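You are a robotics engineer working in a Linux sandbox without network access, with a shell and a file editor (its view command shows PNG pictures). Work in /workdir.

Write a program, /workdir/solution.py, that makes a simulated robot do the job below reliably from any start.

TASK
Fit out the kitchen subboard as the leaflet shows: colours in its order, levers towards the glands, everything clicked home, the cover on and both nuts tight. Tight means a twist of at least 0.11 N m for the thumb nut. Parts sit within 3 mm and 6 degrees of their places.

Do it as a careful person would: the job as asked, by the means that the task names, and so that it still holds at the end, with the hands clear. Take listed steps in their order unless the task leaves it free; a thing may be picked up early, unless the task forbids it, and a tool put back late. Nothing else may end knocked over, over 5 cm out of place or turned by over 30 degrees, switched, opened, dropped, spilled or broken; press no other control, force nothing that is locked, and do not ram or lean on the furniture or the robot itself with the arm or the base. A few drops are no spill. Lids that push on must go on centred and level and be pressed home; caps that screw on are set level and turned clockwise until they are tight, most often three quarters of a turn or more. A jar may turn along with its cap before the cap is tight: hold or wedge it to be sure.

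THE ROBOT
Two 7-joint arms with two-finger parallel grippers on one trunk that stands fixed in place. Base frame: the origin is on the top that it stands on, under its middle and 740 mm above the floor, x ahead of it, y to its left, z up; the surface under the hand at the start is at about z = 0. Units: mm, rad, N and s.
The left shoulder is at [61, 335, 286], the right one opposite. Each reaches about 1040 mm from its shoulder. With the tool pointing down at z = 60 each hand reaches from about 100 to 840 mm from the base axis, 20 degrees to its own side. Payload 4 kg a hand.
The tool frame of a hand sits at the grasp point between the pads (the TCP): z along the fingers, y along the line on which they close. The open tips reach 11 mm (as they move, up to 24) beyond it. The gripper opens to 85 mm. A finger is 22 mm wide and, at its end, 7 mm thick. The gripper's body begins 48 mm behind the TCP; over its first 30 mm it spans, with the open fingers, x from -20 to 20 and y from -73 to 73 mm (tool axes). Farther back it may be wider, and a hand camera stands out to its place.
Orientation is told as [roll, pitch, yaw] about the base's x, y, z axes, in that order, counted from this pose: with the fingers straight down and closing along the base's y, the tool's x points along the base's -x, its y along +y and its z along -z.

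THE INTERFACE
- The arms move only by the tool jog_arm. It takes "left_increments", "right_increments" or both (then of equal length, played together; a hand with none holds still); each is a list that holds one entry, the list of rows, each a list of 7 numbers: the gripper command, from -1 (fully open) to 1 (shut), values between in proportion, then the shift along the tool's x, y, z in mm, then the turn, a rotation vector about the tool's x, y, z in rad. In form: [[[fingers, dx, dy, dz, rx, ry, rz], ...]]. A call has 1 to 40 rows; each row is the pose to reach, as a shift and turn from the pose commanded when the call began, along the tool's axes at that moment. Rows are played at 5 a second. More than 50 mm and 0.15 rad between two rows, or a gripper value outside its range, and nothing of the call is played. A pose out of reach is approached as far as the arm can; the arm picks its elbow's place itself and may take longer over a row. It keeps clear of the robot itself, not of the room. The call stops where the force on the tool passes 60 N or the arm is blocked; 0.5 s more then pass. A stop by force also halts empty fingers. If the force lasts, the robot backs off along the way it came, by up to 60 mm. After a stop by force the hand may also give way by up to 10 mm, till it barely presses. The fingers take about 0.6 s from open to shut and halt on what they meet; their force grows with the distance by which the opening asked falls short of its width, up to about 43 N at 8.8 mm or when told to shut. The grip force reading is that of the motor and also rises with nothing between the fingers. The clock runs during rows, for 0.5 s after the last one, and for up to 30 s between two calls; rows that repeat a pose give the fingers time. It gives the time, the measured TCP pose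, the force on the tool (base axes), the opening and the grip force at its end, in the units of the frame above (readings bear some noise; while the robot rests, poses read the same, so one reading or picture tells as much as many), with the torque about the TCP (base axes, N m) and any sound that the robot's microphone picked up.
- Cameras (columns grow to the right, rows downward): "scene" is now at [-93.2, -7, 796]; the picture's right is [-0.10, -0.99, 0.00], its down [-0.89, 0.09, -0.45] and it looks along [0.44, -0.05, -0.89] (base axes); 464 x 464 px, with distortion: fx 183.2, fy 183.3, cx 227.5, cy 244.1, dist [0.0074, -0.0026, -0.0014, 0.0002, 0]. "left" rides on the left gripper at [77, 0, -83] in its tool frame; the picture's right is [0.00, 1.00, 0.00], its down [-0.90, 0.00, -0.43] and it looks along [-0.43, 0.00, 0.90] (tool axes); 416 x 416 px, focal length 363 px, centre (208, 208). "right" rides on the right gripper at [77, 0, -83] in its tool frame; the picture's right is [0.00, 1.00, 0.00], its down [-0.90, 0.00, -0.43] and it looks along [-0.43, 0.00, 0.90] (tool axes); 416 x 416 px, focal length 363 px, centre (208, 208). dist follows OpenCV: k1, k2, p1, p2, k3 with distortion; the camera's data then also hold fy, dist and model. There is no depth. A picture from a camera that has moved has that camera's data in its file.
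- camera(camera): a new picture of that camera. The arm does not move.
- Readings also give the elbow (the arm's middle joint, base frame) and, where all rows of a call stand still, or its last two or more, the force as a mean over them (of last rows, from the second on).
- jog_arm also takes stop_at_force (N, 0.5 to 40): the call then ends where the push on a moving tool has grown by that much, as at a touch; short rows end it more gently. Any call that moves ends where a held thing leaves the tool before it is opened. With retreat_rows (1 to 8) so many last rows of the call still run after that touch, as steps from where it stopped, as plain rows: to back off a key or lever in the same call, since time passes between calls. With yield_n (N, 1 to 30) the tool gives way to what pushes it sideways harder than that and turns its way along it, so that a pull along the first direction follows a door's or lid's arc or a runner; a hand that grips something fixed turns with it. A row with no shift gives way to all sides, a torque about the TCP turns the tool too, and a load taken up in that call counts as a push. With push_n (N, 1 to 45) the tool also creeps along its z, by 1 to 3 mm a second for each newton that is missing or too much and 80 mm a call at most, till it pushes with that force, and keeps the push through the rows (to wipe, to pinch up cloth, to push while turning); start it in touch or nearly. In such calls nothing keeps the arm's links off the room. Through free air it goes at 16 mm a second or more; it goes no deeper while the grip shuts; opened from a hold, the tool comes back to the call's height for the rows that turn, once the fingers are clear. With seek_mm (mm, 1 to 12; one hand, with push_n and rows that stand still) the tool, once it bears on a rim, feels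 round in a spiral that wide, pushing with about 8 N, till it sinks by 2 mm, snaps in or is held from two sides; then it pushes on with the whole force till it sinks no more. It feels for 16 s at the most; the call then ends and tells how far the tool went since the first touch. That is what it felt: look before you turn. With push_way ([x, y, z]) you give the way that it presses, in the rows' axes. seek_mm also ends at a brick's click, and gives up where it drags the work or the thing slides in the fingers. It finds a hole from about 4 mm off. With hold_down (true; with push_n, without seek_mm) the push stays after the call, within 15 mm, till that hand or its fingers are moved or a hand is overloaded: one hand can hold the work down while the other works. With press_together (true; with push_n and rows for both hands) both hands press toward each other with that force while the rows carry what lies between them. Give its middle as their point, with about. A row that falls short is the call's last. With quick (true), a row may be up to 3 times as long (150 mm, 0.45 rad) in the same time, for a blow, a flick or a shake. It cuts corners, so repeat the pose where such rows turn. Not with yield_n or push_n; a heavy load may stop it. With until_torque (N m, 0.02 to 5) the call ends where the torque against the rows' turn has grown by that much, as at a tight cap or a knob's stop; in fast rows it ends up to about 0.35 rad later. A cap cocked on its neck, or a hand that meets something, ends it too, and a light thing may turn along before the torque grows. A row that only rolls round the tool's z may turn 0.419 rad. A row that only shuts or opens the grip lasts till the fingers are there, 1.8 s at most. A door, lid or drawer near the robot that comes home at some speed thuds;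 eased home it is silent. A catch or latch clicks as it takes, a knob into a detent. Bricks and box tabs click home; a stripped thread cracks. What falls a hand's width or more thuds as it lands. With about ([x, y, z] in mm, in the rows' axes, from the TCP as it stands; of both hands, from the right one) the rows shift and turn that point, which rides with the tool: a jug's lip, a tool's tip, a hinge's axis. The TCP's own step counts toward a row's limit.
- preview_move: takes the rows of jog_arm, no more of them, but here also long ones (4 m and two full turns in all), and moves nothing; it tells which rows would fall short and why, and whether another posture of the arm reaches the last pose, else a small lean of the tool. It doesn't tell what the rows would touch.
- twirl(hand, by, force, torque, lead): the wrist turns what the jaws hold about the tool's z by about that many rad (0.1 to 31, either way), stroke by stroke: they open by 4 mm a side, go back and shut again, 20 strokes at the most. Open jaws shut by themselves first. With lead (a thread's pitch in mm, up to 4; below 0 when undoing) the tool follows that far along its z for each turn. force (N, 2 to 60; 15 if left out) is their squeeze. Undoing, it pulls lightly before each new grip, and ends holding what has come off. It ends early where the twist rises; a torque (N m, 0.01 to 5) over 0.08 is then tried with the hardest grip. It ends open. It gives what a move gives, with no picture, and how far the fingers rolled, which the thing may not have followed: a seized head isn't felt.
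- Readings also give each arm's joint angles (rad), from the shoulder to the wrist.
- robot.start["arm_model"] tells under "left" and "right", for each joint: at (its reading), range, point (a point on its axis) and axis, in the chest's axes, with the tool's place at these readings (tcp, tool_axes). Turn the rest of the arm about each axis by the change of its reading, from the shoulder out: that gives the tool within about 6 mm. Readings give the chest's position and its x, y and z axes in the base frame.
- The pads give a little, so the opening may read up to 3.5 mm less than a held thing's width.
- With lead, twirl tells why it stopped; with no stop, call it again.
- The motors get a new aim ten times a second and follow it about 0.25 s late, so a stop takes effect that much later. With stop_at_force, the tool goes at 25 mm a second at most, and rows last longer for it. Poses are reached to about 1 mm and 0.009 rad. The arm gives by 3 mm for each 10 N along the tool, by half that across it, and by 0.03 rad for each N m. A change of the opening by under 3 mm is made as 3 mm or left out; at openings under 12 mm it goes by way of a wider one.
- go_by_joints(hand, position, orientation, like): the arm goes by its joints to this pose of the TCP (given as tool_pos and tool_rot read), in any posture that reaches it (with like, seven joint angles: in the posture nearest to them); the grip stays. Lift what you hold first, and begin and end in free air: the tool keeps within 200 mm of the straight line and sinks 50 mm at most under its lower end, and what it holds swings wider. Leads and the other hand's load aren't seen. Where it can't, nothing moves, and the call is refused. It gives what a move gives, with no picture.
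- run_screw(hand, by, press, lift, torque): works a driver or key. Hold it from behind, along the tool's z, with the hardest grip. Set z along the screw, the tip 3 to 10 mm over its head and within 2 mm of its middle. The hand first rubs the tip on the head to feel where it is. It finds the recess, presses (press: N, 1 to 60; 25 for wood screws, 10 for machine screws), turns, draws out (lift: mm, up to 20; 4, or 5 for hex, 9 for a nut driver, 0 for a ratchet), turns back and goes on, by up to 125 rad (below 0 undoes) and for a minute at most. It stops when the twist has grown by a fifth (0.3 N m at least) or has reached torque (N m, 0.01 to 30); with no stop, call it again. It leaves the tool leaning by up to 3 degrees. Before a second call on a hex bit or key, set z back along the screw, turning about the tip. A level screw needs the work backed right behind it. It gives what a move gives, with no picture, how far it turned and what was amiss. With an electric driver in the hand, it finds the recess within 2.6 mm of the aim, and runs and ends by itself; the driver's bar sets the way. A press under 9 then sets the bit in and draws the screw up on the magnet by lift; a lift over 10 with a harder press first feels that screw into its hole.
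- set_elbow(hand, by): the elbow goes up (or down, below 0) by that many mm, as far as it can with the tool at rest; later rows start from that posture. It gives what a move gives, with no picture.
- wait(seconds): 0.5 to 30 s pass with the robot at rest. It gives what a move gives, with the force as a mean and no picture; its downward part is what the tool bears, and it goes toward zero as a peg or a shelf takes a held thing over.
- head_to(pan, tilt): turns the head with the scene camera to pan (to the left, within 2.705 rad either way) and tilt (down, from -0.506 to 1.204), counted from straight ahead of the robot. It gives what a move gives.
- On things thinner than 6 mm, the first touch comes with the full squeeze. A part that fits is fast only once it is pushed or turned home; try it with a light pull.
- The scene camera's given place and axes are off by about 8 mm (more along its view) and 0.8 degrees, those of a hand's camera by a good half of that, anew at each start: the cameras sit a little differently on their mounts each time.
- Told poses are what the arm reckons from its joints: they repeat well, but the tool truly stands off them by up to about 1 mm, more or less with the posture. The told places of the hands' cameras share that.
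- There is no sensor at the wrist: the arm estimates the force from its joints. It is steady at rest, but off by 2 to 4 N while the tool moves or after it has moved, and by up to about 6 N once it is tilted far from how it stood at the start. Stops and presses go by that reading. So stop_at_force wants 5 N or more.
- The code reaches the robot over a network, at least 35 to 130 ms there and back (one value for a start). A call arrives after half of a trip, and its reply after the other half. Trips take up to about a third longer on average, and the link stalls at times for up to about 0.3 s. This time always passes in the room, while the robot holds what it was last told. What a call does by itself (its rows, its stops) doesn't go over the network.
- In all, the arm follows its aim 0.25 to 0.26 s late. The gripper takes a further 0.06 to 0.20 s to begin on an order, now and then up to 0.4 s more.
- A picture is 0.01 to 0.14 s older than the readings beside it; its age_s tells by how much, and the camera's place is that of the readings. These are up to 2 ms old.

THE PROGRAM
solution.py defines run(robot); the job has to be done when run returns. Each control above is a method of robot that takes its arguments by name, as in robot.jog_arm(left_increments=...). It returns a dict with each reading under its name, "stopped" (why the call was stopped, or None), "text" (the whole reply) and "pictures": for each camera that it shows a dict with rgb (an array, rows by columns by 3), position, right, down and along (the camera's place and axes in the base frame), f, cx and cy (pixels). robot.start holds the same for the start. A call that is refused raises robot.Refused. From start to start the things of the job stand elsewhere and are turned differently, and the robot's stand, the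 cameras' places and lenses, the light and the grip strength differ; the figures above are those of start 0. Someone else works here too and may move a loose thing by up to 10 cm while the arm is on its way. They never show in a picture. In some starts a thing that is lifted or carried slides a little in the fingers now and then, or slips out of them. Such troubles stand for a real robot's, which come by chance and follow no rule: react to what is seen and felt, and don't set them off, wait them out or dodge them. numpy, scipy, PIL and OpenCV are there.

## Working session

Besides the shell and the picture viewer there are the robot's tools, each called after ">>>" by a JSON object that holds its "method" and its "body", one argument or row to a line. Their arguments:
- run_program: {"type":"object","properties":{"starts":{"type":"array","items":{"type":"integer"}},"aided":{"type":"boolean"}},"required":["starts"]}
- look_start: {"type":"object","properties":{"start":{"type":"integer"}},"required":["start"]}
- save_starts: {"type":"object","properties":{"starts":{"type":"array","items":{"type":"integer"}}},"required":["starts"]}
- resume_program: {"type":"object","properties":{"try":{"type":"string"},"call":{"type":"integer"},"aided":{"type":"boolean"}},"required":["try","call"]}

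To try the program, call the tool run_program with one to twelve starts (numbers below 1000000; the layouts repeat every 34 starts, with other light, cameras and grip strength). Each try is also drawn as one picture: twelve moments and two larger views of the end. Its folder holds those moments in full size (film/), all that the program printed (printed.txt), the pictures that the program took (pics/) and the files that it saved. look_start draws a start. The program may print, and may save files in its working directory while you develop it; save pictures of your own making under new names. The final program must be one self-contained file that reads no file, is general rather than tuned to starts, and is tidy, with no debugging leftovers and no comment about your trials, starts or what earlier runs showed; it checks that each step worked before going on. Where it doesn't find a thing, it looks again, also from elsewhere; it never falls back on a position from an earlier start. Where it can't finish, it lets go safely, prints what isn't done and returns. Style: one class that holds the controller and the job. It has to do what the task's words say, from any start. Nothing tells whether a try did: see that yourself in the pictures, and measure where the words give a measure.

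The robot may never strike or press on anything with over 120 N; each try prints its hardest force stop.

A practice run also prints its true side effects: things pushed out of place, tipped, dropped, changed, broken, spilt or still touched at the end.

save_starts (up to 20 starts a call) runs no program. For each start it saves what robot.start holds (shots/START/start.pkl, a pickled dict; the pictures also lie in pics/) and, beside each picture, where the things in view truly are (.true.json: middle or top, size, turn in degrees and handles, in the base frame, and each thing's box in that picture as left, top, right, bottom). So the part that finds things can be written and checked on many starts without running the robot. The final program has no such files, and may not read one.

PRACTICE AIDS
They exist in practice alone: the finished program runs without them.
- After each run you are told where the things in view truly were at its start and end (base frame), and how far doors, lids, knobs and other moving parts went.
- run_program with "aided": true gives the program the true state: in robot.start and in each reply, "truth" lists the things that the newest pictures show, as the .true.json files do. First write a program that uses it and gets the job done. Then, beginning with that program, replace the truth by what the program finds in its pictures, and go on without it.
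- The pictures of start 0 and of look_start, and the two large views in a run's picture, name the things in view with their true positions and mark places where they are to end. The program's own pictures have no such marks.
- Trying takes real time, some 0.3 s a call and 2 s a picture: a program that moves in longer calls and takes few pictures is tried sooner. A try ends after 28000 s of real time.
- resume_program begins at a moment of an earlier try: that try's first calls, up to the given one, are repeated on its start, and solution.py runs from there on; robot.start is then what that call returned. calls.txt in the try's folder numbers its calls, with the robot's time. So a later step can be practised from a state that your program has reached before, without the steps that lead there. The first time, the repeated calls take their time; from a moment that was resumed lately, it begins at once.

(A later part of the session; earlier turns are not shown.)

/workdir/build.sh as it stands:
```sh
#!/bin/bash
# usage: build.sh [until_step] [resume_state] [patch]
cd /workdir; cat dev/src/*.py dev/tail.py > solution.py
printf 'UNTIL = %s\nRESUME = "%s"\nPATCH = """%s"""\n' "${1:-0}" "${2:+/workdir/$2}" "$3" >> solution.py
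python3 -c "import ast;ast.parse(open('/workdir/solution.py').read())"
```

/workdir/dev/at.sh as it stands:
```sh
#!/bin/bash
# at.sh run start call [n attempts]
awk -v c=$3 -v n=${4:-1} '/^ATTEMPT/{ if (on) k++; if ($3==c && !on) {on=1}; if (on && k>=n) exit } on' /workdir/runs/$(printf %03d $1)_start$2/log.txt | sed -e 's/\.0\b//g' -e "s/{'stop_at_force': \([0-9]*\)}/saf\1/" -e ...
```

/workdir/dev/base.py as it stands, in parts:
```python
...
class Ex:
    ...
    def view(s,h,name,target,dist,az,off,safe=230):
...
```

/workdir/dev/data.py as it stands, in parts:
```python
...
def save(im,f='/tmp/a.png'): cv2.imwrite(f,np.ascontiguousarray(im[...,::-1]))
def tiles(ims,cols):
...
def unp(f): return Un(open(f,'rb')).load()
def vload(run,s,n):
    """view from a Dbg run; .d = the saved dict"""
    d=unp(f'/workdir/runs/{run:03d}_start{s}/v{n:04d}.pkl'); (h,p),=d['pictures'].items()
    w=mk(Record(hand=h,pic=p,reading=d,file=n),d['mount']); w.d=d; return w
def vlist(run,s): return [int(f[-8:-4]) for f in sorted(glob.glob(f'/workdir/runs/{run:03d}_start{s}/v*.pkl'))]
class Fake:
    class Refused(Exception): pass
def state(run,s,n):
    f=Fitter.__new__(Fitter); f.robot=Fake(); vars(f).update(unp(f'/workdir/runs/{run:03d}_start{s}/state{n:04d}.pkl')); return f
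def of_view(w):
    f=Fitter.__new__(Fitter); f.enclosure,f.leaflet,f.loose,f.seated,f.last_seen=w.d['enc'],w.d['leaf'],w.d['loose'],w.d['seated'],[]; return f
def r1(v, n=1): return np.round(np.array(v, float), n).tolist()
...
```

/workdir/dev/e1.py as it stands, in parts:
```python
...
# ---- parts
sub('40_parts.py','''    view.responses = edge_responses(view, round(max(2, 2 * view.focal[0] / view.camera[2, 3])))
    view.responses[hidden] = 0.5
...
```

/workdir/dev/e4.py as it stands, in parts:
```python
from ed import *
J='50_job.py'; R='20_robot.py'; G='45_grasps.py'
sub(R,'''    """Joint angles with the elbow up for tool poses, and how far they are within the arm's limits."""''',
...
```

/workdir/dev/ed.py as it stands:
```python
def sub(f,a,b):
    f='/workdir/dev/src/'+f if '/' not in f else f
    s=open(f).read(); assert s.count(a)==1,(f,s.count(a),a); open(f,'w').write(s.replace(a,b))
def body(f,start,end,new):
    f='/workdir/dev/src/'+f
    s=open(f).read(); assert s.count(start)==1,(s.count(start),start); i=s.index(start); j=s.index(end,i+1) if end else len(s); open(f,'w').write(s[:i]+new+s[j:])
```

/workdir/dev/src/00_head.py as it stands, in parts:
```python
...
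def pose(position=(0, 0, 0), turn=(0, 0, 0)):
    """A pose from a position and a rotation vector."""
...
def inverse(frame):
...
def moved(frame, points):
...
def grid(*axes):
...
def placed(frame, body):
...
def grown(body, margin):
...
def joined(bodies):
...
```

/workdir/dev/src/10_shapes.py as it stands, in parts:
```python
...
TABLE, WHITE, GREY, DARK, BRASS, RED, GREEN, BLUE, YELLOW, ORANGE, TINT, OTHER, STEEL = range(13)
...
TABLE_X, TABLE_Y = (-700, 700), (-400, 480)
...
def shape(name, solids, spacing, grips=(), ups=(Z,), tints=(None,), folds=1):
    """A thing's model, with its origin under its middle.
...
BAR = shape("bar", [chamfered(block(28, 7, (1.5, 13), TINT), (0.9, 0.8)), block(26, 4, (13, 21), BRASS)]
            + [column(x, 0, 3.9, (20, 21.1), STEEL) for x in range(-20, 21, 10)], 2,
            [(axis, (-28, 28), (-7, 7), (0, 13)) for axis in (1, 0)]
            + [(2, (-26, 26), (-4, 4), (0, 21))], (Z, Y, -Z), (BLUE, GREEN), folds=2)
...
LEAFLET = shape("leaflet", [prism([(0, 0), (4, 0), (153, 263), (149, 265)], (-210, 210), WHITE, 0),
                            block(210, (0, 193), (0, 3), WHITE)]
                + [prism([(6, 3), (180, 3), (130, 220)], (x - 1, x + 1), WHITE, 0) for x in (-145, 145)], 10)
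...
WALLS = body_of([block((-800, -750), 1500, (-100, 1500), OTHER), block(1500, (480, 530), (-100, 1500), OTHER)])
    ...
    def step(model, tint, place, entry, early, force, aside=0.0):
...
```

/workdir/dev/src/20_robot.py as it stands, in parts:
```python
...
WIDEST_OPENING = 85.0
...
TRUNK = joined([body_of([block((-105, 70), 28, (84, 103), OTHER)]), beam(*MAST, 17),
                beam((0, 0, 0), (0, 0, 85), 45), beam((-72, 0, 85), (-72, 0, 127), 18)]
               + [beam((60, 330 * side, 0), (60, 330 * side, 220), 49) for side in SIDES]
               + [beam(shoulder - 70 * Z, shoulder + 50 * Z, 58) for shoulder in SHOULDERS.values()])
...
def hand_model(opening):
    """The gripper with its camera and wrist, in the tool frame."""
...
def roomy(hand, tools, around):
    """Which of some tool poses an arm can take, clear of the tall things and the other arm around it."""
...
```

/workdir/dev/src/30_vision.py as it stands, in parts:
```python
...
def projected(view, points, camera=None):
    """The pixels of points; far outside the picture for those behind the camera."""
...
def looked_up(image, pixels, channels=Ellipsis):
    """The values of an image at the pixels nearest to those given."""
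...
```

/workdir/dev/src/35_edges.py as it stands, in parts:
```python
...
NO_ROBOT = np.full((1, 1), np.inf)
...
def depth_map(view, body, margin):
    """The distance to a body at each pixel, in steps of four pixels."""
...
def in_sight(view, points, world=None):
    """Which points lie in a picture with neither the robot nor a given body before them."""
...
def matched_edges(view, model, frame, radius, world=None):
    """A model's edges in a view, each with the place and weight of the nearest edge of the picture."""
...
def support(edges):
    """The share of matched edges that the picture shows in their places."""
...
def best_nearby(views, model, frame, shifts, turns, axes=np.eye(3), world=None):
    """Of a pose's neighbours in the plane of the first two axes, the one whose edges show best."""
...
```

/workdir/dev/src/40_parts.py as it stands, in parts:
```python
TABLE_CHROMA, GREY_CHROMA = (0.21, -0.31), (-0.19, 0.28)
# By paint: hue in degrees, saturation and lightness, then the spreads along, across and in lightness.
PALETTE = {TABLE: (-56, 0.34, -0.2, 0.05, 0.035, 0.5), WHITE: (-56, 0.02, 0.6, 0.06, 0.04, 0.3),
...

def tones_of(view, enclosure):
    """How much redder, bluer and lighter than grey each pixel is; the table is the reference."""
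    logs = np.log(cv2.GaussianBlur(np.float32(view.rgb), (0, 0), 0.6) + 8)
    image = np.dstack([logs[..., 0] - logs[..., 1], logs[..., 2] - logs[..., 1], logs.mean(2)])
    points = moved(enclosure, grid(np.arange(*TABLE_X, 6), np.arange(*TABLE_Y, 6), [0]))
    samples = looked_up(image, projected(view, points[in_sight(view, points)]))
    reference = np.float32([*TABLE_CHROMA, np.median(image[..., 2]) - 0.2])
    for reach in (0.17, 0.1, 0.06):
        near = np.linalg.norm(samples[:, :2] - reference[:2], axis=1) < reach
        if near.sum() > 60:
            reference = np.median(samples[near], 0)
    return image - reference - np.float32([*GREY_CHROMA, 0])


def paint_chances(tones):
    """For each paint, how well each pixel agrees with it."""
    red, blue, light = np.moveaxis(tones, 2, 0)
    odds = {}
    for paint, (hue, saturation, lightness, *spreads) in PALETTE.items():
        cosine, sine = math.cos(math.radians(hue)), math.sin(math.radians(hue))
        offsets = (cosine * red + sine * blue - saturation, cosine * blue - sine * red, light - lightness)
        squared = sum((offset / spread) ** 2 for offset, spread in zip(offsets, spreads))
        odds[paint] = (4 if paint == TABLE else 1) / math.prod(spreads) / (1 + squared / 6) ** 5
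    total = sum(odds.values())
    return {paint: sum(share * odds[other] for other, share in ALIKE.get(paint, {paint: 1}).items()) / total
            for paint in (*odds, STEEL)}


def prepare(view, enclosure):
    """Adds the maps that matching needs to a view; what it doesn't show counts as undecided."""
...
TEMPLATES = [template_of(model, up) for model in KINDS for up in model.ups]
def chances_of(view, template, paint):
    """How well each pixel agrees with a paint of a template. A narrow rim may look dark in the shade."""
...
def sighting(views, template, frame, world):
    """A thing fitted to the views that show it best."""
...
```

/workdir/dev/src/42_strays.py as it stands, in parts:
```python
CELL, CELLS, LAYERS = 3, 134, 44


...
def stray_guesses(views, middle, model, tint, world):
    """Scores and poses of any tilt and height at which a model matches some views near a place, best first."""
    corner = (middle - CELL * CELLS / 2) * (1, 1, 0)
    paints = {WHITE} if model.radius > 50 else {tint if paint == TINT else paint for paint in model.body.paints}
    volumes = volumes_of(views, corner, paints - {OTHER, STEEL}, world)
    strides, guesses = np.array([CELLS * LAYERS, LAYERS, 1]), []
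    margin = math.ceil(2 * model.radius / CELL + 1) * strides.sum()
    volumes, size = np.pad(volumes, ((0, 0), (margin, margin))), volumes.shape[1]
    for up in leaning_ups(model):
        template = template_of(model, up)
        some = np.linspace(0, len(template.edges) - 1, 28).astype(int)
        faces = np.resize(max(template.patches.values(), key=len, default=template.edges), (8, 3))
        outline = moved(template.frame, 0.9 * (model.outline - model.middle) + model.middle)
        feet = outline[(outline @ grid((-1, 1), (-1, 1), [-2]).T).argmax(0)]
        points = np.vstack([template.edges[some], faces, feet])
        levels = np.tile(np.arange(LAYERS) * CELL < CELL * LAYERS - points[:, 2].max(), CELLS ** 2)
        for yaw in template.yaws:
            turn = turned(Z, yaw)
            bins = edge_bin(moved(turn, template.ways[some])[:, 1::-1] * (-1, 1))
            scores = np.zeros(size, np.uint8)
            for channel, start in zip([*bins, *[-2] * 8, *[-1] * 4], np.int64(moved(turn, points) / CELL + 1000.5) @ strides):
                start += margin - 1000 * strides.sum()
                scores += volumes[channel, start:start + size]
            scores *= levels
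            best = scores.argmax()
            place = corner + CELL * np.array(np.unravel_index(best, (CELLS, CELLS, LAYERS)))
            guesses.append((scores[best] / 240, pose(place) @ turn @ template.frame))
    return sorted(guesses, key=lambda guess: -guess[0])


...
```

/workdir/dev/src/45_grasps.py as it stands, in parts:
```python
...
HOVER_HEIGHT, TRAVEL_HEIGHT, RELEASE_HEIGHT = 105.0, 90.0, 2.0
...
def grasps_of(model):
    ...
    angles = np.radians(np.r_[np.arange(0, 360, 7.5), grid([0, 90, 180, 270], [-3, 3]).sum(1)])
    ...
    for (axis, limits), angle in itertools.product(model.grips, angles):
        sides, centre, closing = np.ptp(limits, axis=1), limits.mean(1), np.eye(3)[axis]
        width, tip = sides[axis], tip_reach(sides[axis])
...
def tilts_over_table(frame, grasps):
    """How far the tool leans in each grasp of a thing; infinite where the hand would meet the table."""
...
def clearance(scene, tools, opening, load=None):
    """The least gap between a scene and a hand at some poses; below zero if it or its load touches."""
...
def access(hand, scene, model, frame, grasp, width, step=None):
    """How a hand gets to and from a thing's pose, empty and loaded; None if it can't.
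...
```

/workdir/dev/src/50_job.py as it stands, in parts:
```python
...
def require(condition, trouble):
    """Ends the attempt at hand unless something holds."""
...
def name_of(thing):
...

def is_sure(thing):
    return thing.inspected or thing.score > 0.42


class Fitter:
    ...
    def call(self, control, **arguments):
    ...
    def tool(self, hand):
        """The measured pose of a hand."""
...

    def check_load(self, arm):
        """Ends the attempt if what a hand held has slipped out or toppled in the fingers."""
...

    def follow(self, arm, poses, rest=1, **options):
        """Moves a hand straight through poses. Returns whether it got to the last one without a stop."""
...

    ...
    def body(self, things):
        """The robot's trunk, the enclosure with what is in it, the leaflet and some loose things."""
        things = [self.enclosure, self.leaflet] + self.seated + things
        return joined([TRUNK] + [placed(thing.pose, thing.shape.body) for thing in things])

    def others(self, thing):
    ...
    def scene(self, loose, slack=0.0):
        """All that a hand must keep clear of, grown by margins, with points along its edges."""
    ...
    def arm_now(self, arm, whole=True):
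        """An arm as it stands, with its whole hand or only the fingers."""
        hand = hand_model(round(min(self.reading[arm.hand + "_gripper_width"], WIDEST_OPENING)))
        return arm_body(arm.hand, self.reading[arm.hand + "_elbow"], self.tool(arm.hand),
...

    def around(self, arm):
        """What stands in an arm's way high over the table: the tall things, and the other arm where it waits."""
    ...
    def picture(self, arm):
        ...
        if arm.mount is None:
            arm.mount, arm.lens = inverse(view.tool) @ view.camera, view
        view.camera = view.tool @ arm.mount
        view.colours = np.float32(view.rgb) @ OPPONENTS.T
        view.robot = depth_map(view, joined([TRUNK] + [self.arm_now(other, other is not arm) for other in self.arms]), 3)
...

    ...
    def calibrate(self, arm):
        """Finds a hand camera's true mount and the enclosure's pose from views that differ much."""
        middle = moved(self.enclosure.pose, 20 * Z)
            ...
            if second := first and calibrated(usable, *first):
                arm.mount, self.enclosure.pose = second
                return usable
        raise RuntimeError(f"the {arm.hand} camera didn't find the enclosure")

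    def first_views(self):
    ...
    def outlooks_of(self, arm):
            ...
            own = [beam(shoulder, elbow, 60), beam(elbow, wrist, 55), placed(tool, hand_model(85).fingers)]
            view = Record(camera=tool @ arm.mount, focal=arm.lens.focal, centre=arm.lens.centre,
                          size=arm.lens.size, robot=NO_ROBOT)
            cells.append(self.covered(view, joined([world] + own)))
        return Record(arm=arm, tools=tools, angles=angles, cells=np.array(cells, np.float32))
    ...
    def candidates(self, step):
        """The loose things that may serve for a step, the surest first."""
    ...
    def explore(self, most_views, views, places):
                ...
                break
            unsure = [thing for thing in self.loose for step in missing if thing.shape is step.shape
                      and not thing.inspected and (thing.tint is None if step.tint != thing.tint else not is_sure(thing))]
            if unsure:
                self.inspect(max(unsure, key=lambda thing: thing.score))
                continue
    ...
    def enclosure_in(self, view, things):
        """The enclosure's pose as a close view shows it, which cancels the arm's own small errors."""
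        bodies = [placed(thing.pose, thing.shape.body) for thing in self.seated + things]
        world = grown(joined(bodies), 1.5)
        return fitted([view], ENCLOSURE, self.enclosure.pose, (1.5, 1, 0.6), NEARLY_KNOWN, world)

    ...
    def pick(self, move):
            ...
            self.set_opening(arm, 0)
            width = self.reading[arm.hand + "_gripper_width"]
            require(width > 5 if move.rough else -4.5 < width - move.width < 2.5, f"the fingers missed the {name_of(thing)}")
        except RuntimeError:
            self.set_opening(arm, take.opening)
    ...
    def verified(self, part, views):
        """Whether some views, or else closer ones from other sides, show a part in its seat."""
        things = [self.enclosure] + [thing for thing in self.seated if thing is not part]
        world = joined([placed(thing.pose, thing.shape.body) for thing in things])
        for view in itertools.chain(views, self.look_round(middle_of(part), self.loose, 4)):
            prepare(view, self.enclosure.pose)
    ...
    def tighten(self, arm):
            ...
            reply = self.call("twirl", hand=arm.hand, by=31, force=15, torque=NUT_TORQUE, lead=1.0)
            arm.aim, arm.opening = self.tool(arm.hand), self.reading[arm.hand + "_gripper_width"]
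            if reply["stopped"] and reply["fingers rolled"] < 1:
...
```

View /tmp/a.png

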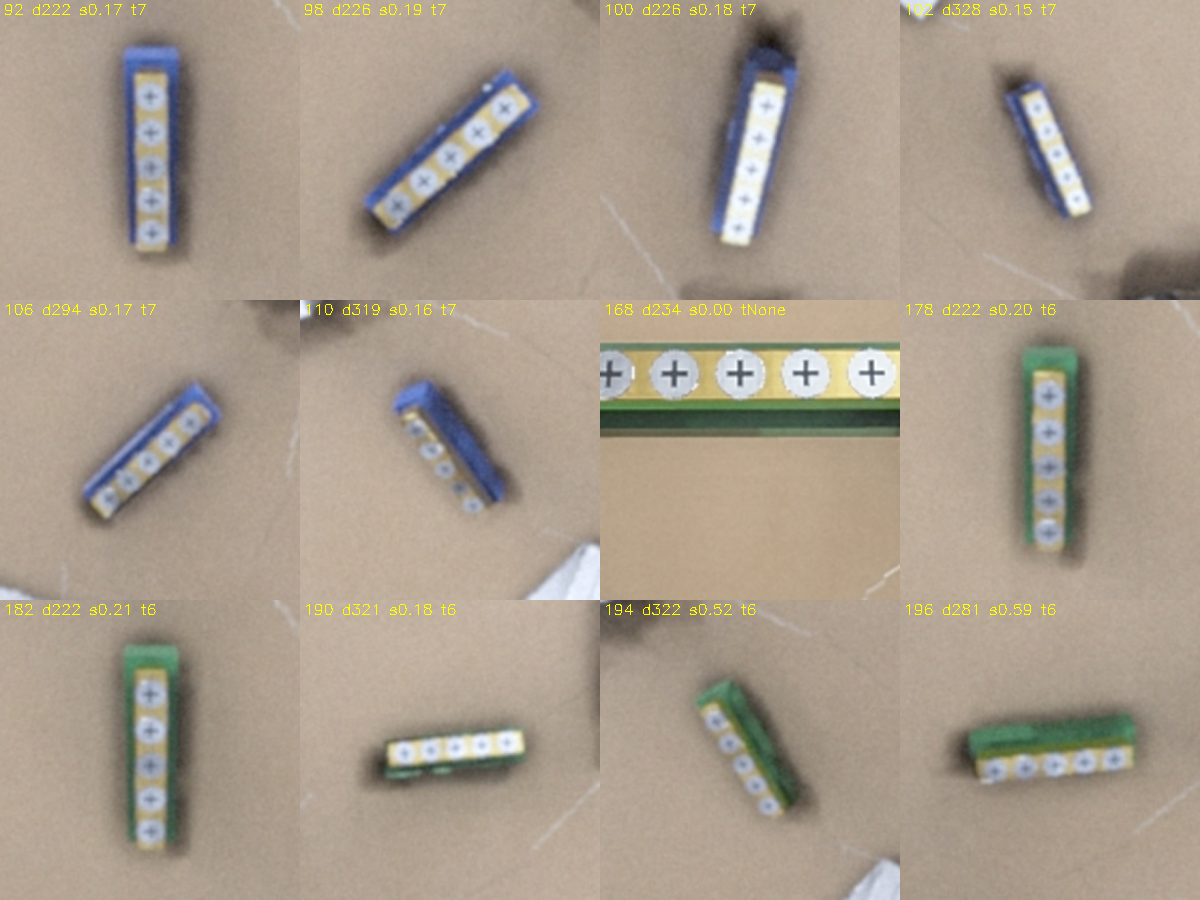

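```bash
cd /workdir/dev; export OMP_NUM_THREADS=1; cat > t_a.py <<'EOF'
from data import *
c=np.array([467,-320,10.]); ims=[]
for n in (92,178,194,190):
    w=vload(22,84,n); f=of_view(w); prepare(w,f.enclosure.pose); T=[t for t in TEMPLATES if t.model is BAR][0]; world=f.body([])
    s=sighting([w],T,pose((467,-320,0),Z*math.radians(60)),world); fr=s.pose
    e=matched_edges(w,BAR,fr,2,world); carried=fr@inverse(T.frame)
    ring=(e.pixels+3*e.outward[:,None]*e.normals)[e.outward!=0]
    print(n,round(s.score,2),'support',round(support(e),2),'n',len(e.points),T.edge_count,'ring table',looked_up(w.chances[TABLE],ring).mean().round(2),'tone',np.median(looked_up(w.tones,ring),0))
    for p,pts in T.patches.items():
        px=projected(w,moved(carried,pts)); print('   ',p,len(pts),looked_up(chances_of(w,T,p),px).mean().round(2),np.median(looked_up(w.tones,px),0),'table',looked_up(w.chances[TABLE],px).mean().round(2))
    ims+=[cv2.resize(w.rgb,(300,300)),cv2.resize(np.uint8(255*np.dstack([w.chances[TABLE],w.chances[GREY],np.maximum(w.chances[BLUE],w.chances[GREEN])]).clip(0,1)),(300,300))]
save(tiles(ims,4))
EOF
python3 t_a.py
```

```text
92 0.17 support 0.73 n 201 242 ring table 0.03 tone [ 0.1  -0.03 -0.34]
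    10 40 0.94 [-0.09  0.43 -0.58] table 0.0
    12 40 0.6 [-0.1   0.19  0.19] table 0.0
178 0.2 support 0.75 n 197 242 ring table 0.1 tone [ 0.08 -0.12 -0.4 ]
    10 40 0.98 [-0.36 -0.25 -0.66] table 0.0
    12 40 0.59 [-0.1   0.19  0.02] table 0.0
194 0.52 support 0.64 n 258 242 ring table 0.98 tone [ 0.17 -0.3  -0.33]
    10 40 0.57 [-0.2  -0.51 -0.79] table 0.17
    12 40 0.99 [0.   0.01 0.02] table 0.0
190 0.18 support 0.65 n 255 242 ring table 0.07 tone [ 0.08 -0.12 -0.27]
    10 40 0.62 [-0.15 -0.19 -0.5 ] table 0.02
    12 40 0.86 [-0.09  0.15  0.49] table 0.0
```

View /tmp/a.png

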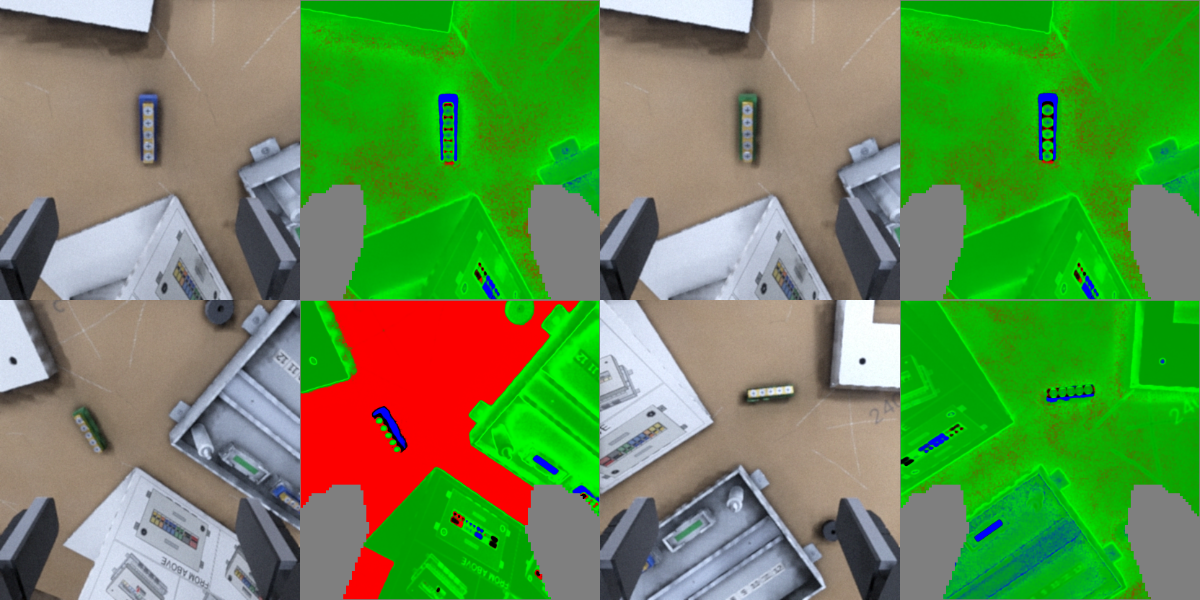

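```bash
cd /workdir/dev; export OMP_NUM_THREADS=1; cat > t_tone.py <<'EOF'
from data import *
out={}
for D in sorted(glob.glob('/workdir/runs/0[12]*_start*')):
    r,s=int(D.split('/')[-1][:3]),int(D.split('start')[1])
    if r<18 or r==21: continue
    L=vlist(r,s); R={'left':[],'right':[]}
    for n in L[:30:2]+L[30::6]:
        try: w=vload(r,s,n)
        except Exception as e: continue
        f=of_view(w)
        if w.d['held']: continue
        logs=np.log(cv2.GaussianBlur(np.float32(w.rgb),(0,0),0.6)+8); im=np.dstack([logs[...,0]-logs[...,1],logs[...,2]-logs[...,1],logs.mean(2)])
        P=moved(f.enclosure.pose,grid(np.arange(*TABLE_X,12),np.arange(*TABLE_Y,12),[0])); P=P[in_sight(w,P,grown(f.body(f.loose),5))]
        if len(P)>60: R[w.hand].append(np.median(looked_up(im,projected(w,P)),0)[:2])
    print(r,s,*[f"{h[0]} {r1(np.median(v,0),2)} d{np.linalg.norm(np.median(v,0)-TABLE_CHROMA):.2f} sp{np.percentile(np.linalg.norm(np.array(v)-np.median(v,0),axis=1),90):.2f} |" for h,v in R.items() if v])
EOF
time python3 t_tone.py
```

```text
18 12 l [0.19, -0.23] d0.08 sp0.03 | r [0.2, -0.25] d0.06 sp0.02 |
18 17 l [0.23, -0.32] d0.03 sp0.03 | r [0.19, -0.31] d0.02 sp0.03 |
18 2 l [0.17, -0.32] d0.04 sp0.02 | r [0.23, -0.36] d0.05 sp0.02 |
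18 6 l [0.22, -0.27] d0.04 sp0.04 | r [0.23, -0.28] d0.04 sp0.03 |
18 7 l [0.18, -0.27] d0.05 sp0.03 | r [0.2, -0.27] d0.05 sp0.03 |
18 8 l [0.25, -0.35] d0.06 sp0.03 | r [0.23, -0.35] d0.05 sp0.00 |
19 10 l [0.22, -0.31] d0.01 sp0.02 | r [0.24, -0.35] d0.05 sp0.06 |
19 11 l [0.26, -0.38] d0.09 sp0.02 | r [0.23, -0.35] d0.05 sp0.03 |
19 13 l [0.21, -0.35] d0.04 sp0.03 | r [0.16, -0.3] d0.05 sp0.01 |
19 14 l [0.2, -0.28] d0.03 sp0.02 | r [0.18, -0.27] d0.04 sp0.02 |
19 15 l [0.18, -0.31] d0.03 sp0.03 | r [0.14, -0.27] d0.08 sp0.04 |
19 18 l [0.22, -0.33] d0.02 sp0.04 | r [0.18, -0.3] d0.04 sp0.04 |
19 40 l [0.16, -0.27] d0.06 sp0.03 | r [0.21, -0.3] d0.01 sp0.03 |
19 42 l [0.17, -0.29] d0.05 sp0.03 | r [0.17, -0.29] d0.04 sp0.02 |
20 34 l [0.21, -0.27] d0.04 sp0.05 | r [0.23, -0.3] d0.02 sp0.05 |
20 35 l [0.18, -0.27] d0.05 sp0.05 | r [0.18, -0.29] d0.04 sp0.06 |
20 37 l [0.19, -0.31] d0.02 sp0.02 | r [0.19, -0.3] d0.02 sp0.03 |
20 38 l [0.19, -0.27] d0.04 sp0.02 | r [0.22, -0.29] d0.02 sp0.03 |
20 39 l [0.22, -0.29] d0.02 sp0.11 | r [0.16, -0.25] d0.08 sp0.06 |
20 43 l [0.21, -0.32] d0.01 sp0.02 | r [0.25, -0.33] d0.05 sp0.03 |
20 50 l [0.2, -0.27] d0.04 sp0.02 | r [0.14, -0.23] d0.11 sp0.02 |
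20 53 l [0.2, -0.24] d0.07 sp0.03 | r [0.11, -0.19] d0.16 sp0.02 |
22 68 l [0.18, -0.28] d0.04 sp0.03 | r [0.18, -0.28] d0.04 sp0.04 |
22 69 l [0.26, -0.35] d0.06 sp0.03 | r [0.25, -0.36] d0.06 sp0.06 |
22 71 l [0.17, -0.26] d0.06 sp0.03 | r [0.18, -0.27] d0.05 sp0.03 |
22 72 l [0.23, -0.3] d0.03 sp0.03 | r [0.19, -0.3] d0.02 sp0.03 |
22 73 l [0.21, -0.29] d0.02 sp0.03 | r [0.25, -0.31] d0.04 sp0.04 |
22 77 l [0.25, -0.3] d0.04 sp0.02 | r [0.18, -0.27] d0.05 sp0.04 |
22 84 l [0.16, -0.22] d0.10 sp0.03 | r [0.12, -0.14] d0.19 sp0.02 |
22 87 l [0.24, -0.33] d0.04 sp0.03 | r [0.25, -0.33] d0.04 sp0.07 |
real	0m26.514s
user	0m24.130s
sys	0m0.970s
```

```bash
cd /workdir/dev; export OMP_NUM_THREADS=1; cat > /tmp/e2.py <<'EOF'
from ed import *
J='50_job.py'; P='40_parts.py'
sub(P,"TABLE_CHROMA, GREY_CHROMA = (0.21, -0.31), (-0.19, 0.28)\n","GREY_FROM_TABLE = (-0.19, 0.28, 0)\n")
body(P,"def tones_of(","def paint_chances",'''def raw_tones(view):
    """How much redder and bluer than green each pixel is, and how light."""
    logs = np.log(cv2.GaussianBlur(np.float32(view.rgb), (0, 0), 0.6) + 8)
    return np.dstack([logs[..., 0] - logs[..., 1], logs[..., 2] - logs[..., 1], logs.mean(2)])


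def table_tones(view, enclosure, world=None):
    """The raw tones at the places where a view has the table in sight."""
    points = moved(enclosure, grid(np.arange(*TABLE_X, 6), np.arange(*TABLE_Y, 6), [0]))
    return looked_up(raw_tones(view), projected(view, points[in_sight(view, points, world)]))


def tones_of(view, enclosure):
    """How much redder, bluer and lighter than grey each pixel is; the table is the reference."""
    image, samples = raw_tones(view), table_tones(view, enclosure)
    reference = np.float32([*view.lens.table_tone[:2], np.median(image[..., 2]) - 0.2])
    for reach in (0.15, 0.1, 0.06):
        near = np.linalg.norm(samples[:, :2] - reference[:2], axis=1) < reach
        if near.sum() > 60:
            reference = np.median(samples[near], 0)
    return image - reference - np.float32(GREY_FROM_TABLE)


''')
sub(J,'''            arm.mount, arm.lens = inverse(view.tool) @ view.camera, view
        view.camera = view.tool @ arm.mount
''','''            arm.mount = inverse(view.tool) @ view.camera
            arm.lens = Record(focal=view.focal, centre=view.centre, size=view.size)
        view.camera, view.lens = view.tool @ arm.mount, arm.lens
''')
sub(J,'''                arm.mount, self.enclosure.pose = second
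''','''                arm.mount, self.enclosure.pose = second
                tones = [table_tones(view, self.enclosure.pose, self.body([])) for view in usable]
                arm.lens.table_tone = np.median(np.vstack(tones), 0)
''')
sub(J,'''Finds a hand camera's true mount and the enclosure's pose from views that differ much.''','''Finds a hand camera's true mount, its colour cast and the enclosure's pose from views that differ much.''')
sub(J,'''            view = Record(camera=tool @ arm.mount, focal=arm.lens.focal, centre=arm.lens.centre,
                          size=arm.lens.size, robot=NO_ROBOT)
''','''            view = Record(camera=tool @ arm.mount, robot=NO_ROBOT, **vars(arm.lens))
''')
sub('/workdir/dev/data.py',"""d['mount']); w.d=d; return w""","""d['mount']); w.d=d
    if lens: w.lens=lens_of(run,s,h)
    return w
@lru_cache(None)
def lens_of(run,s,h):
    W=[w for w in (vload(run,s,n,False) for n in vlist(run,s)[:14]) if w.hand==h] or [vload(run,s,vlist(run,s)[0],False)]
    return Record(table_tone=np.median(np.vstack([table_tones(w,w.d['enc'].pose,of_view(w).body([])) for w in W]),0))""")
sub('/workdir/dev/data.py',"def vload(run,s,n):","def vload(run,s,n,lens=True):")
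EOF
PYTHONPATH=/workdir/dev python3 /tmp/e2.py; python3 t_a.py | grep -v "^ "; python3 - <<'EOF'
from data import *
for r,s in ((22,84),(20,53),(20,50),(19,11),(20,39),(22,87)): print(r,s,[r1(lens_of(r,s,h).table_tone,2) for h in ('left','right')])
EOF
for c in 71:58 71:627 72:226 73:442 73:444; do echo "-- $c"; W=150 ./at.sh 22 ${c%:*} ${c#*:} 1 | grep -v " go_\|picture" | head -14; done
```

```text
92 0.5 support 0.73 n 201 242 ring table 0.89 tone [ 0.18 -0.2  -0.52]
178 0.61 support 0.75 n 197 242 ring table 0.98 tone [ 0.16 -0.29 -0.58]
194 0.52 support 0.64 n 258 242 ring table 0.98 tone [ 0.17 -0.3  -0.33]
190 0.45 support 0.65 n 255 242 ring table 0.97 tone [ 0.17 -0.29 -0.44]
22 84 [[0.15, -0.21, 4.85], [0.12, -0.13, 4.87]]
20 53 [[0.19, -0.23, 4.93], [0.11, -0.18, 4.95]]
20 50 [[0.2, -0.26, 4.6], [0.14, -0.22, 4.63]]
19 11 [[0.26, -0.37, 4.84], [0.23, -0.34, 4.94]]
20 39 [[0.21, -0.28, 5.09], [0.15, -0.23, 4.97]]
22 87 [[0.23, -0.32, 4.85], [0.24, -0.33, 4.86]]
-- 71:58
ATTEMPT call 58 step 0 blue bar t186 cpu 88
 PICK left blue bar@[571.9,396.3,7] yaw-163 up[0,1,0] s0.65 w56 tilt 45>45 cost 66 open 72 to [468,-260,2]
 again blue bar@[572.3,396.8,7] yaw-163 up[0,1,0] s0.69 shift [0.5,0.5,0]
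 68 t216 l jog 2r [0,0,0] -> [559.1,438.5,127.1] F [-4,-1,2] w 72.3
 69 t222 l jog 7r [51.2,0.3,95.6] saf10 -> [568.6,409.4,22.9] F [-4,1,2] w 72.3
 70 t223 l jog 2r [0,0,0] -> [568.5,409.5,23] F [-4,1,2] w 56.1
 measure shift [-0.44,0.09,0] turn [0,0,0] support 0.84
 72 t225 l jog 7r [-74.8,0,-74] -> [569,408,128.5] F [-3,0,0] w 56.1
 measure shift [0.37,-0.02,1.14] turn [0,-3.8,0] support 0.78
TROUBLE the blue bar has slid in the fingers
 measure shift [0,0,0] turn [0,0,0] support 0.8
 80 t255 l jog 7r [-73.1,-0.2,64.3] saf10 -> [316.8,-244.9,30.7] F [-6,0,0] w 56.1
 81 t256 l jog 2r [-11.8,0.1,10.4] saf7 -> [317,-245.5,24.3] F [-5,1,2] w 56.1 STOP
 over [0.57,-0.57,-0.97] [-0.5,0.1,-0.4]
-- 71:627
ATTEMPT call 627 step 19 thumb nut t1610 cpu 205
 PICK left thumb nut@[438.2,-32.6,7.9] yaw-6 up[0,0,1] s0.62 w25 tilt 3>3 cost 29 open 41 to [348,-260,2]
 again thumb nut@[436.8,-29.7,7.9] yaw-8 up[0,0,1] s0.62 shift [-1.4,2.9,0]
TROUBLE the thumb nut couldn't be taken as planned
-- 72:226
ATTEMPT call 226 step 4 gland t610 cpu 121
 PICK left gland@[184.5,-263.6,9.9] yaw112 up[0,0,1] s0.63 w11 tilt 7>8 cost 8 open 27 SEAT
 227 t612 l jog 2r [0,0,0] -> [221.9,564.4,339.9] F [0,-2,2] w 85.2
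 again gland@[182.6,-262.7,9.9] yaw111 up[0,0,1] s0.63 shift [-1.8,0.9,0]
TROUBLE the gland couldn't be taken as planned
-- 73:442
ATTEMPT call 442 step 12 blue breaker t986 cpu 149
 PICK right blue breaker@[252.3,279,37.9] yaw56 up[0,0,1] s0.44 w45 tilt 3>3 cost 11 open 61 SEAT
 again blue breaker@[250.9,278.2,38.1] yaw-125 up[0,0,1] s0.54 shift [-1.4,-0.8,0.1]
TROUBLE the blue breaker wasn't where it had been
-- 73:444
ATTEMPT call 444 step 12 blue breaker t992 cpu 151
 PICK right blue breaker@[250.9,278.2,38.1] yaw-125 up[0,0,1] s0.54 w45 tilt 0>0 cost 10 open 61 SEAT
 again blue breaker@[251,278.4,38.1] yaw-125 up[0,0,1] s0.58 shift [0.1,0.2,0]
TROUBLE the blue breaker couldn't be taken as planned
```

```bash
cd /workdir/dev; awk 'length>120{print FILENAME":"FNR": "$0}' src/*.py; cat > unused.py <<'EOF'
import ast,re,glob,collections
src=''.join(open(f).read() for f in sorted(glob.glob('/workdir/dev/src/*.py'))); T=ast.parse(src)
loads=collections.Counter(n.id for n in ast.walk(T) if isinstance(n,ast.Name) and isinstance(n.ctx,ast.Load))
attrs=collections.Counter(n.attr for n in ast.walk(T) if isinstance(n,ast.Attribute) and isinstance(n.ctx,ast.Load))
for n in T.body:
    names=[n.name] if isinstance(n,(ast.FunctionDef,ast.ClassDef)) else [x.id for x in ast.walk(n) if isinstance(x,ast.Name) and isinstance(x.ctx,ast.Store)] if isinstance(n,ast.Assign) else [(a.asname or a.name) for a in n.names] if isinstance(n,(ast.Import,ast.ImportFrom)) else []
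    for x in names:
        if not loads[x]: print('unused global',x)
for n in ast.walk(T):
    if isinstance(n,ast.ClassDef):
        for m in n.body:
            if isinstance(m,ast.FunctionDef) and not attrs[m.name]: print('unused method',m.name)
    if isinstance(n,ast.FunctionDef):
        L={x.id for x in ast.walk(n) if isinstance(x,ast.Name) and isinstance(x.ctx,ast.Load)}
        for x in {x.id for x in ast.walk(n) if isinstance(x,ast.Name) and isinstance(x.ctx,ast.Store)}|{a.arg for a in n.args.args}:
            if x not in L and x not in('_','self'): print('unused local',n.name,x)
    if isinstance(n,ast.Call) and getattr(n.func,'id','')=='Record':
        for k in n.keywords:
            if k.arg and not attrs[k.arg]: print('unused field',k.arg)
    if isinstance(n,ast.Attribute) and isinstance(n.ctx,ast.Store) and not attrs[n.attr]: print('unused attr',n.attr)
print(len(src.splitlines()),'lines')
EOF
python3 unused.py
```

```text
src/40_parts.py:270:         candidates.sort(key=lambda item: (item.score * item.trust > least, item.score * item.trust * item.shape.radius ** 0.15))
src/42_strays.py:81:             for channel, start in zip([*bins, *[-2] * 8, *[-1] * 4], np.int64(moved(turn, points) / CELL + 1000.5) @ strides):
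src/45_grasps.py:118:         if roomy(hand, np.array(tools), scene.around[hand]).all() and (gap := clearance(scene, tools, opening, load)) > 0:
src/50_job.py:60:         if held and (self.reading["stopped"] and held.rough or not held.rough and self.reading[reading] < held.width - 5):
src/50_job.py:176:         return joined([TRUNK, placed(self.enclosure.pose, WALLS)] + [placed(thing.pose, thing.shape.body) for thing in things])
src/50_job.py:297:         view.robot = depth_map(view, joined([TRUNK] + [self.arm_now(other, other is not arm) for other in self.arms]), 3)
src/50_job.py:374:             frame = best_nearby(near, LEAFLET, self.leaflet.pose, np.arange(-24, 25, 2), np.radians(np.arange(-4, 4.1, 0.5)))
src/50_job.py:460:                       and not thing.inspected and (thing.tint is None if step.tint != thing.tint else not is_sure(thing))]
src/50_job.py:627:         costs = 20 * np.exp(-abs(room) / 25) + (((spans - 460) / 110) ** 2).sum(1) + np.maximum(240 - spots[:, 0], 0) / 6
src/50_job.py:638:         costs = grasps.costs + 14 * sum(tilts_over_table(frame, grasps) ** 2 for frame in (rest, pose(RELEASE_HEIGHT * Z)))
src/50_job.py:721:         matches = [(angle, thing, frame) for (distance, angle), thing, frame in matches if distance < 20 and angle < 0.3]
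src/50_job.py:740:             require(width > 5 if move.rough else -4.5 < width - move.width < 2.5, f"the fingers missed the {name_of(thing)}")
src/50_job.py:778:             ways = (access(arm.hand, scene, held.shape, pose(lift * Z) @ frame, grasp, held.width) for lift in (0, 1.5, 3))
unused global run
unused local grasps_of closing
unused method __init__
2276 lines
```

```bash
cd /workdir/dev; export OMP_NUM_THREADS=1; cat > /tmp/e3.py <<'EOF'
from ed import *
J='50_job.py'; P='40_parts.py'; S='42_strays.py'; G='45_grasps.py'
sub(P,'''        candidates.sort(key=lambda item: (item.score * item.trust > least, item.score * item.trust * item.shape.radius ** 0.15))
''','''        candidates.sort(key=lambda item: (item.score * item.trust > least,
                                          item.score * item.trust * item.shape.radius ** 0.15))
''')
sub(S,'''            scores = np.zeros(size, np.uint8)
            for channel, start in zip([*bins, *[-2] * 8, *[-1] * 4], np.int64(moved(turn, points) / CELL + 1000.5) @ strides):
                start += margin - 1000 * strides.sum()
''','''            starts = margin + np.int64(np.round(moved(turn, points) / CELL)) @ strides
            scores = np.zeros(size, np.uint8)
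            for channel, start in zip([*bins, *[-2] * 8, *[-1] * 4], starts):
''')
sub(S,"CELL, CELLS, LAYERS = 3, 134, 44\n","# ------------------------------------------------------------------------- parts that lie askew\n\nCELL, CELLS, LAYERS = 3, 134, 44\n")
sub(G,'''        if roomy(hand, np.array(tools), scene.around[hand]).all() and (gap := clearance(scene, tools, opening, load)) > 0:
            return way, gap
''','''        if roomy(hand, np.array(tools), scene.around[hand]).all():
            if (gap := clearance(scene, tools, opening, load)) > 0:
                return way, gap
''')
sub(G,"sides, centre, closing = np.ptp(limits, axis=1), limits.mean(1), np.eye(3)[axis]","sides, centre = np.ptp(limits, axis=1), limits.mean(1)")
body(J,"    def check_load(","    def follow(",'''    def width(self, arm):
        """The measured opening of a hand."""
        return min(self.reading[arm.hand + "_gripper_width"], WIDEST_OPENING)

    def check_load(self, arm):
        """Ends the attempt if what a hand held has slipped out or toppled in the fingers."""
        if not (held := arm.held):
            return
        if self.reading["stopped"] if held.rough else self.width(arm) < held.width - 5:
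            self.call("wait", seconds=1)  # the fingers may still be shutting
        if self.width(arm) < 4:
            self.last_seen.append(self.tool(arm.hand)[:3, 3])
            arm.held = None
            raise RuntimeError(f"the {name_of(held)} slipped out")
        if not held.rough and self.width(arm) < held.width - 5:
            held.rough = True
            raise RuntimeError(f"the {name_of(held)} has toppled in the fingers")

''')
sub(J,'''hand_model(round(min(self.reading[arm.hand + "_gripper_width"], WIDEST_OPENING)))''','hand_model(round(self.width(arm)))')
sub(J,'''self.tool(arm.hand), self.reading[arm.hand + "_gripper_width"]''','self.tool(arm.hand), self.width(arm)')
sub(J,'''            width = self.reading[arm.hand + "_gripper_width"]
            require(width > 5 if move.rough else -4.5 < width - move.width < 2.5, f"the fingers missed the {name_of(thing)}")
''','''            require(self.width(arm) > 5 if move.rough else -4.5 < self.width(arm) - move.width < 2.5,
                    f"the fingers missed the {name_of(thing)}")
''')
sub(J,'''        return joined([TRUNK, placed(self.enclosure.pose, WALLS)] + [placed(thing.pose, thing.shape.body) for thing in things])
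''','''        return joined([TRUNK, placed(self.enclosure.pose, WALLS)] + bodies_of(things))
''')
sub(J,'''        things = [self.enclosure, self.leaflet] + self.seated + things
        return joined([TRUNK] + [placed(thing.pose, thing.shape.body) for thing in things])
''','''        return joined([TRUNK] + bodies_of([self.enclosure, self.leaflet] + self.seated + things))
''')
sub(J,'''        bodies = [placed(thing.pose, thing.shape.body) for thing in self.seated + things]
        world = grown(joined(bodies), 1.5)
''','''        world = grown(joined(bodies_of(self.seated + things)), 1.5)
''')
sub(J,'''        things = [self.enclosure] + [thing for thing in self.seated if thing is not part]
        world = joined([placed(thing.pose, thing.shape.body) for thing in things])
''','''        world = joined(bodies_of([self.enclosure] + [other for other in self.seated if other is not part]))
''')
sub(J,'''def is_sure(thing):''','''def bodies_of(things):
    return [placed(thing.pose, thing.shape.body) for thing in things]


def is_sure(thing):''')
sub(J,'''        view.robot = depth_map(view, joined([TRUNK] + [self.arm_now(other, other is not arm) for other in self.arms]), 3)
''','''        arms = [self.arm_now(other, whole=other is not arm) for other in self.arms]
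        view.robot = depth_map(view, joined([TRUNK] + arms), 3)
''')
sub(J,'''            frame = best_nearby(near, LEAFLET, self.leaflet.pose, np.arange(-24, 25, 2), np.radians(np.arange(-4, 4.1, 0.5)))
''','''            shifts, turns = np.arange(-24, 25, 2), np.radians(np.arange(-4, 4.1, 0.5))
            frame = best_nearby(near, LEAFLET, self.leaflet.pose, shifts, turns)
''')
sub(J,'''            unsure = [thing for thing in self.loose for step in missing if thing.shape is step.shape
                      and not thing.inspected and (thing.tint is None if step.tint != thing.tint else not is_sure(thing))]
''','''            unsure = [thing for thing in self.loose for step in missing
                      if thing.shape is step.shape and not thing.inspected
                      and (thing.tint is None if step.tint != thing.tint else not is_sure(thing))]
''')
sub(J,'''        costs = 20 * np.exp(-abs(room) / 25) + (((spans - 460) / 110) ** 2).sum(1) + np.maximum(240 - spots[:, 0], 0) / 6
''','''        costs = 20 * np.exp(-abs(room) / 25) + (((spans - 460) / 110) ** 2).sum(1)
        costs += np.maximum(240 - spots[:, 0], 0) / 6
''')
sub(J,'''        costs = grasps.costs + 14 * sum(tilts_over_table(frame, grasps) ** 2 for frame in (rest, pose(RELEASE_HEIGHT * Z)))
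''','''        tilts = [tilts_over_table(frame, grasps) for frame in (rest, pose(RELEASE_HEIGHT * Z))]
        costs = grasps.costs + 14 * np.square(tilts).sum(0)
''')
sub(J,'''        matches = [(angle, thing, frame) for (distance, angle), thing, frame in matches if distance < 20 and angle < 0.3]
''','''        matches = [(angle, thing, frame) for (shift, angle), thing, frame in matches if shift < 20 and angle < 0.3]
''')
sub(J,'''            ways = (access(arm.hand, scene, held.shape, pose(lift * Z) @ frame, grasp, held.width) for lift in (0, 1.5, 3))
''','''            ways = (access(arm.hand, scene, held.shape, pose(lift * Z) @ frame, grasp, held.width)
                    for lift in (0, 1.5, 3))
''')
EOF
PYTHONPATH=/workdir/dev python3 /tmp/e3.py; awk 'length>120{print FILENAME":"FNR": "$0}' src/*.py; python3 unused.py; cat src/*.py | grep -n "^# ---" ; cat t_stray2.py | head -40; cat drops.py
```

```text
unused global run
unused method __init__
2291 lines
23:# ------------------------------------------------------------------------------------- geometry
208:# ---------------------------------------------------------------------------------------- shapes
337:# ----------------------------------------------------------------------------------------- robot
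441:# ---------------------------------------------------------------------------------------- vision
1068:# ------------------------------------------------------------------------- parts that lie askew
1188:# ---------------------------------------------------------------------------------------- grasps
1335:# ------------------------------------------------------------------------------------------- job
from t_cloud import *
C=allcases()
for k in map(int,sys.argv[1:]):
    c=C[k]; V,f,world=setup(c); t0=time.time(); G=pickle.load(open(f'/tmp/g{k}.pk','rb')); E=inverse(c.enc)
    T=stray_in(V,G,c.model,world); seen=[]; out=[]
    for t in T:
        p=moved(E,middle_of(t))
        if all(math.dist(p,q)>20 for q in seen): seen.append(p); out.append(f'| {t.score:.2f} {r1(t.raw,2)} {np.int32(np.round(p)).tolist()} tilt{math.degrees(math.acos(t.pose[2,2])):.0f}')
    print(k,c.name,'%.0fs'%(time.time()-t0),c.truth and (np.int32(np.round(moved(E,c.truth['centre']))).tolist(),c.truth['tilt']),*out[:2],flush=True)
    pickle.dump(T[0].pose,open(f'/tmp/p{k}.pk','wb'))
    save(crop(bestviews(V,middle_of(T[0]),1)[0],[(c.model,T[0].pose)],middle_of(T[0]),min(200,int(c.model.radius*1.3+25)),220),f'/tmp/s{k:02d}.png')
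from data import *
import re
def cases(run):
    out=[]
    for D in sorted(glob.glob(f'/workdir/runs/{run:03d}_start*'),key=lambda d:int(d.split('start')[1])):
        s=int(D.split('start')[1]); L=open(D+'/log.txt').read()
        for m,e in zip(re.finditer(r'^DROP (\d+) (\S+) (\S+) (\S+) (\S+)',L,re.M),re.finditer(r'^DROPPED (\d+)',L,re.M)):
            n0,n1=int(m[1]),int(e[1]); ns=[n for n in vlist(run,s) if n0<n<=n1]; name=m[2].replace('_',' ')
            model,tint=[(k,t) for k in KINDS for t in k.tints if COLOUR_NAMES[t]+k.name==name][0]
            place=np.array([float(m[k]) for k in (3,4,5)]); T=[]
            for n in ns:
                d=unp(D+f'/v{n:04d}.pkl'); T+=[t for t in d['truth'] if NAMES.get(t['name'])==(model,tint)]
            known=[middle_of(t) for t in d['loose']+d['seated'] if t.shape is model and t.tint==tint]
            T=[t for t in T if all(math.dist(t['centre'],k)>6 for k in known)]
            t=min(T,key=lambda t:math.dist(t['centre'][:2],place[:2])) if T else None
            out.append(Record(run=run,s=s,ns=ns,model=model,tint=tint,name=name,place=place,truth=t,enc=d['enc'].pose))
    return out
if __name__=='__main__':
    C=cases(17); ims=[]
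    for k,c in enumerate(C):
        t=c.truth; print(k,c.s,c.name,len(c.ns),t and (r1(moved(inverse(c.enc),t['centre']),0),t['tilt'],t['foot_top_z'],'moved',round(math.dist(t['centre'][:2],c.place[:2]))))
        w=vload(17,c.s,c.ns[0]); im=crop(w,[],t['centre'] if t else c.place*(1,1,.2),75 if c.model.radius<70 else 200,260).copy(); cv2.putText(im,f'{k} {c.name}',(4,16),0,.55,(255,0,0),2); ims.append(im)
    save(tiles(ims,6))
```

```bash
cd /workdir; ./build.sh
```

```text
(no output)
```

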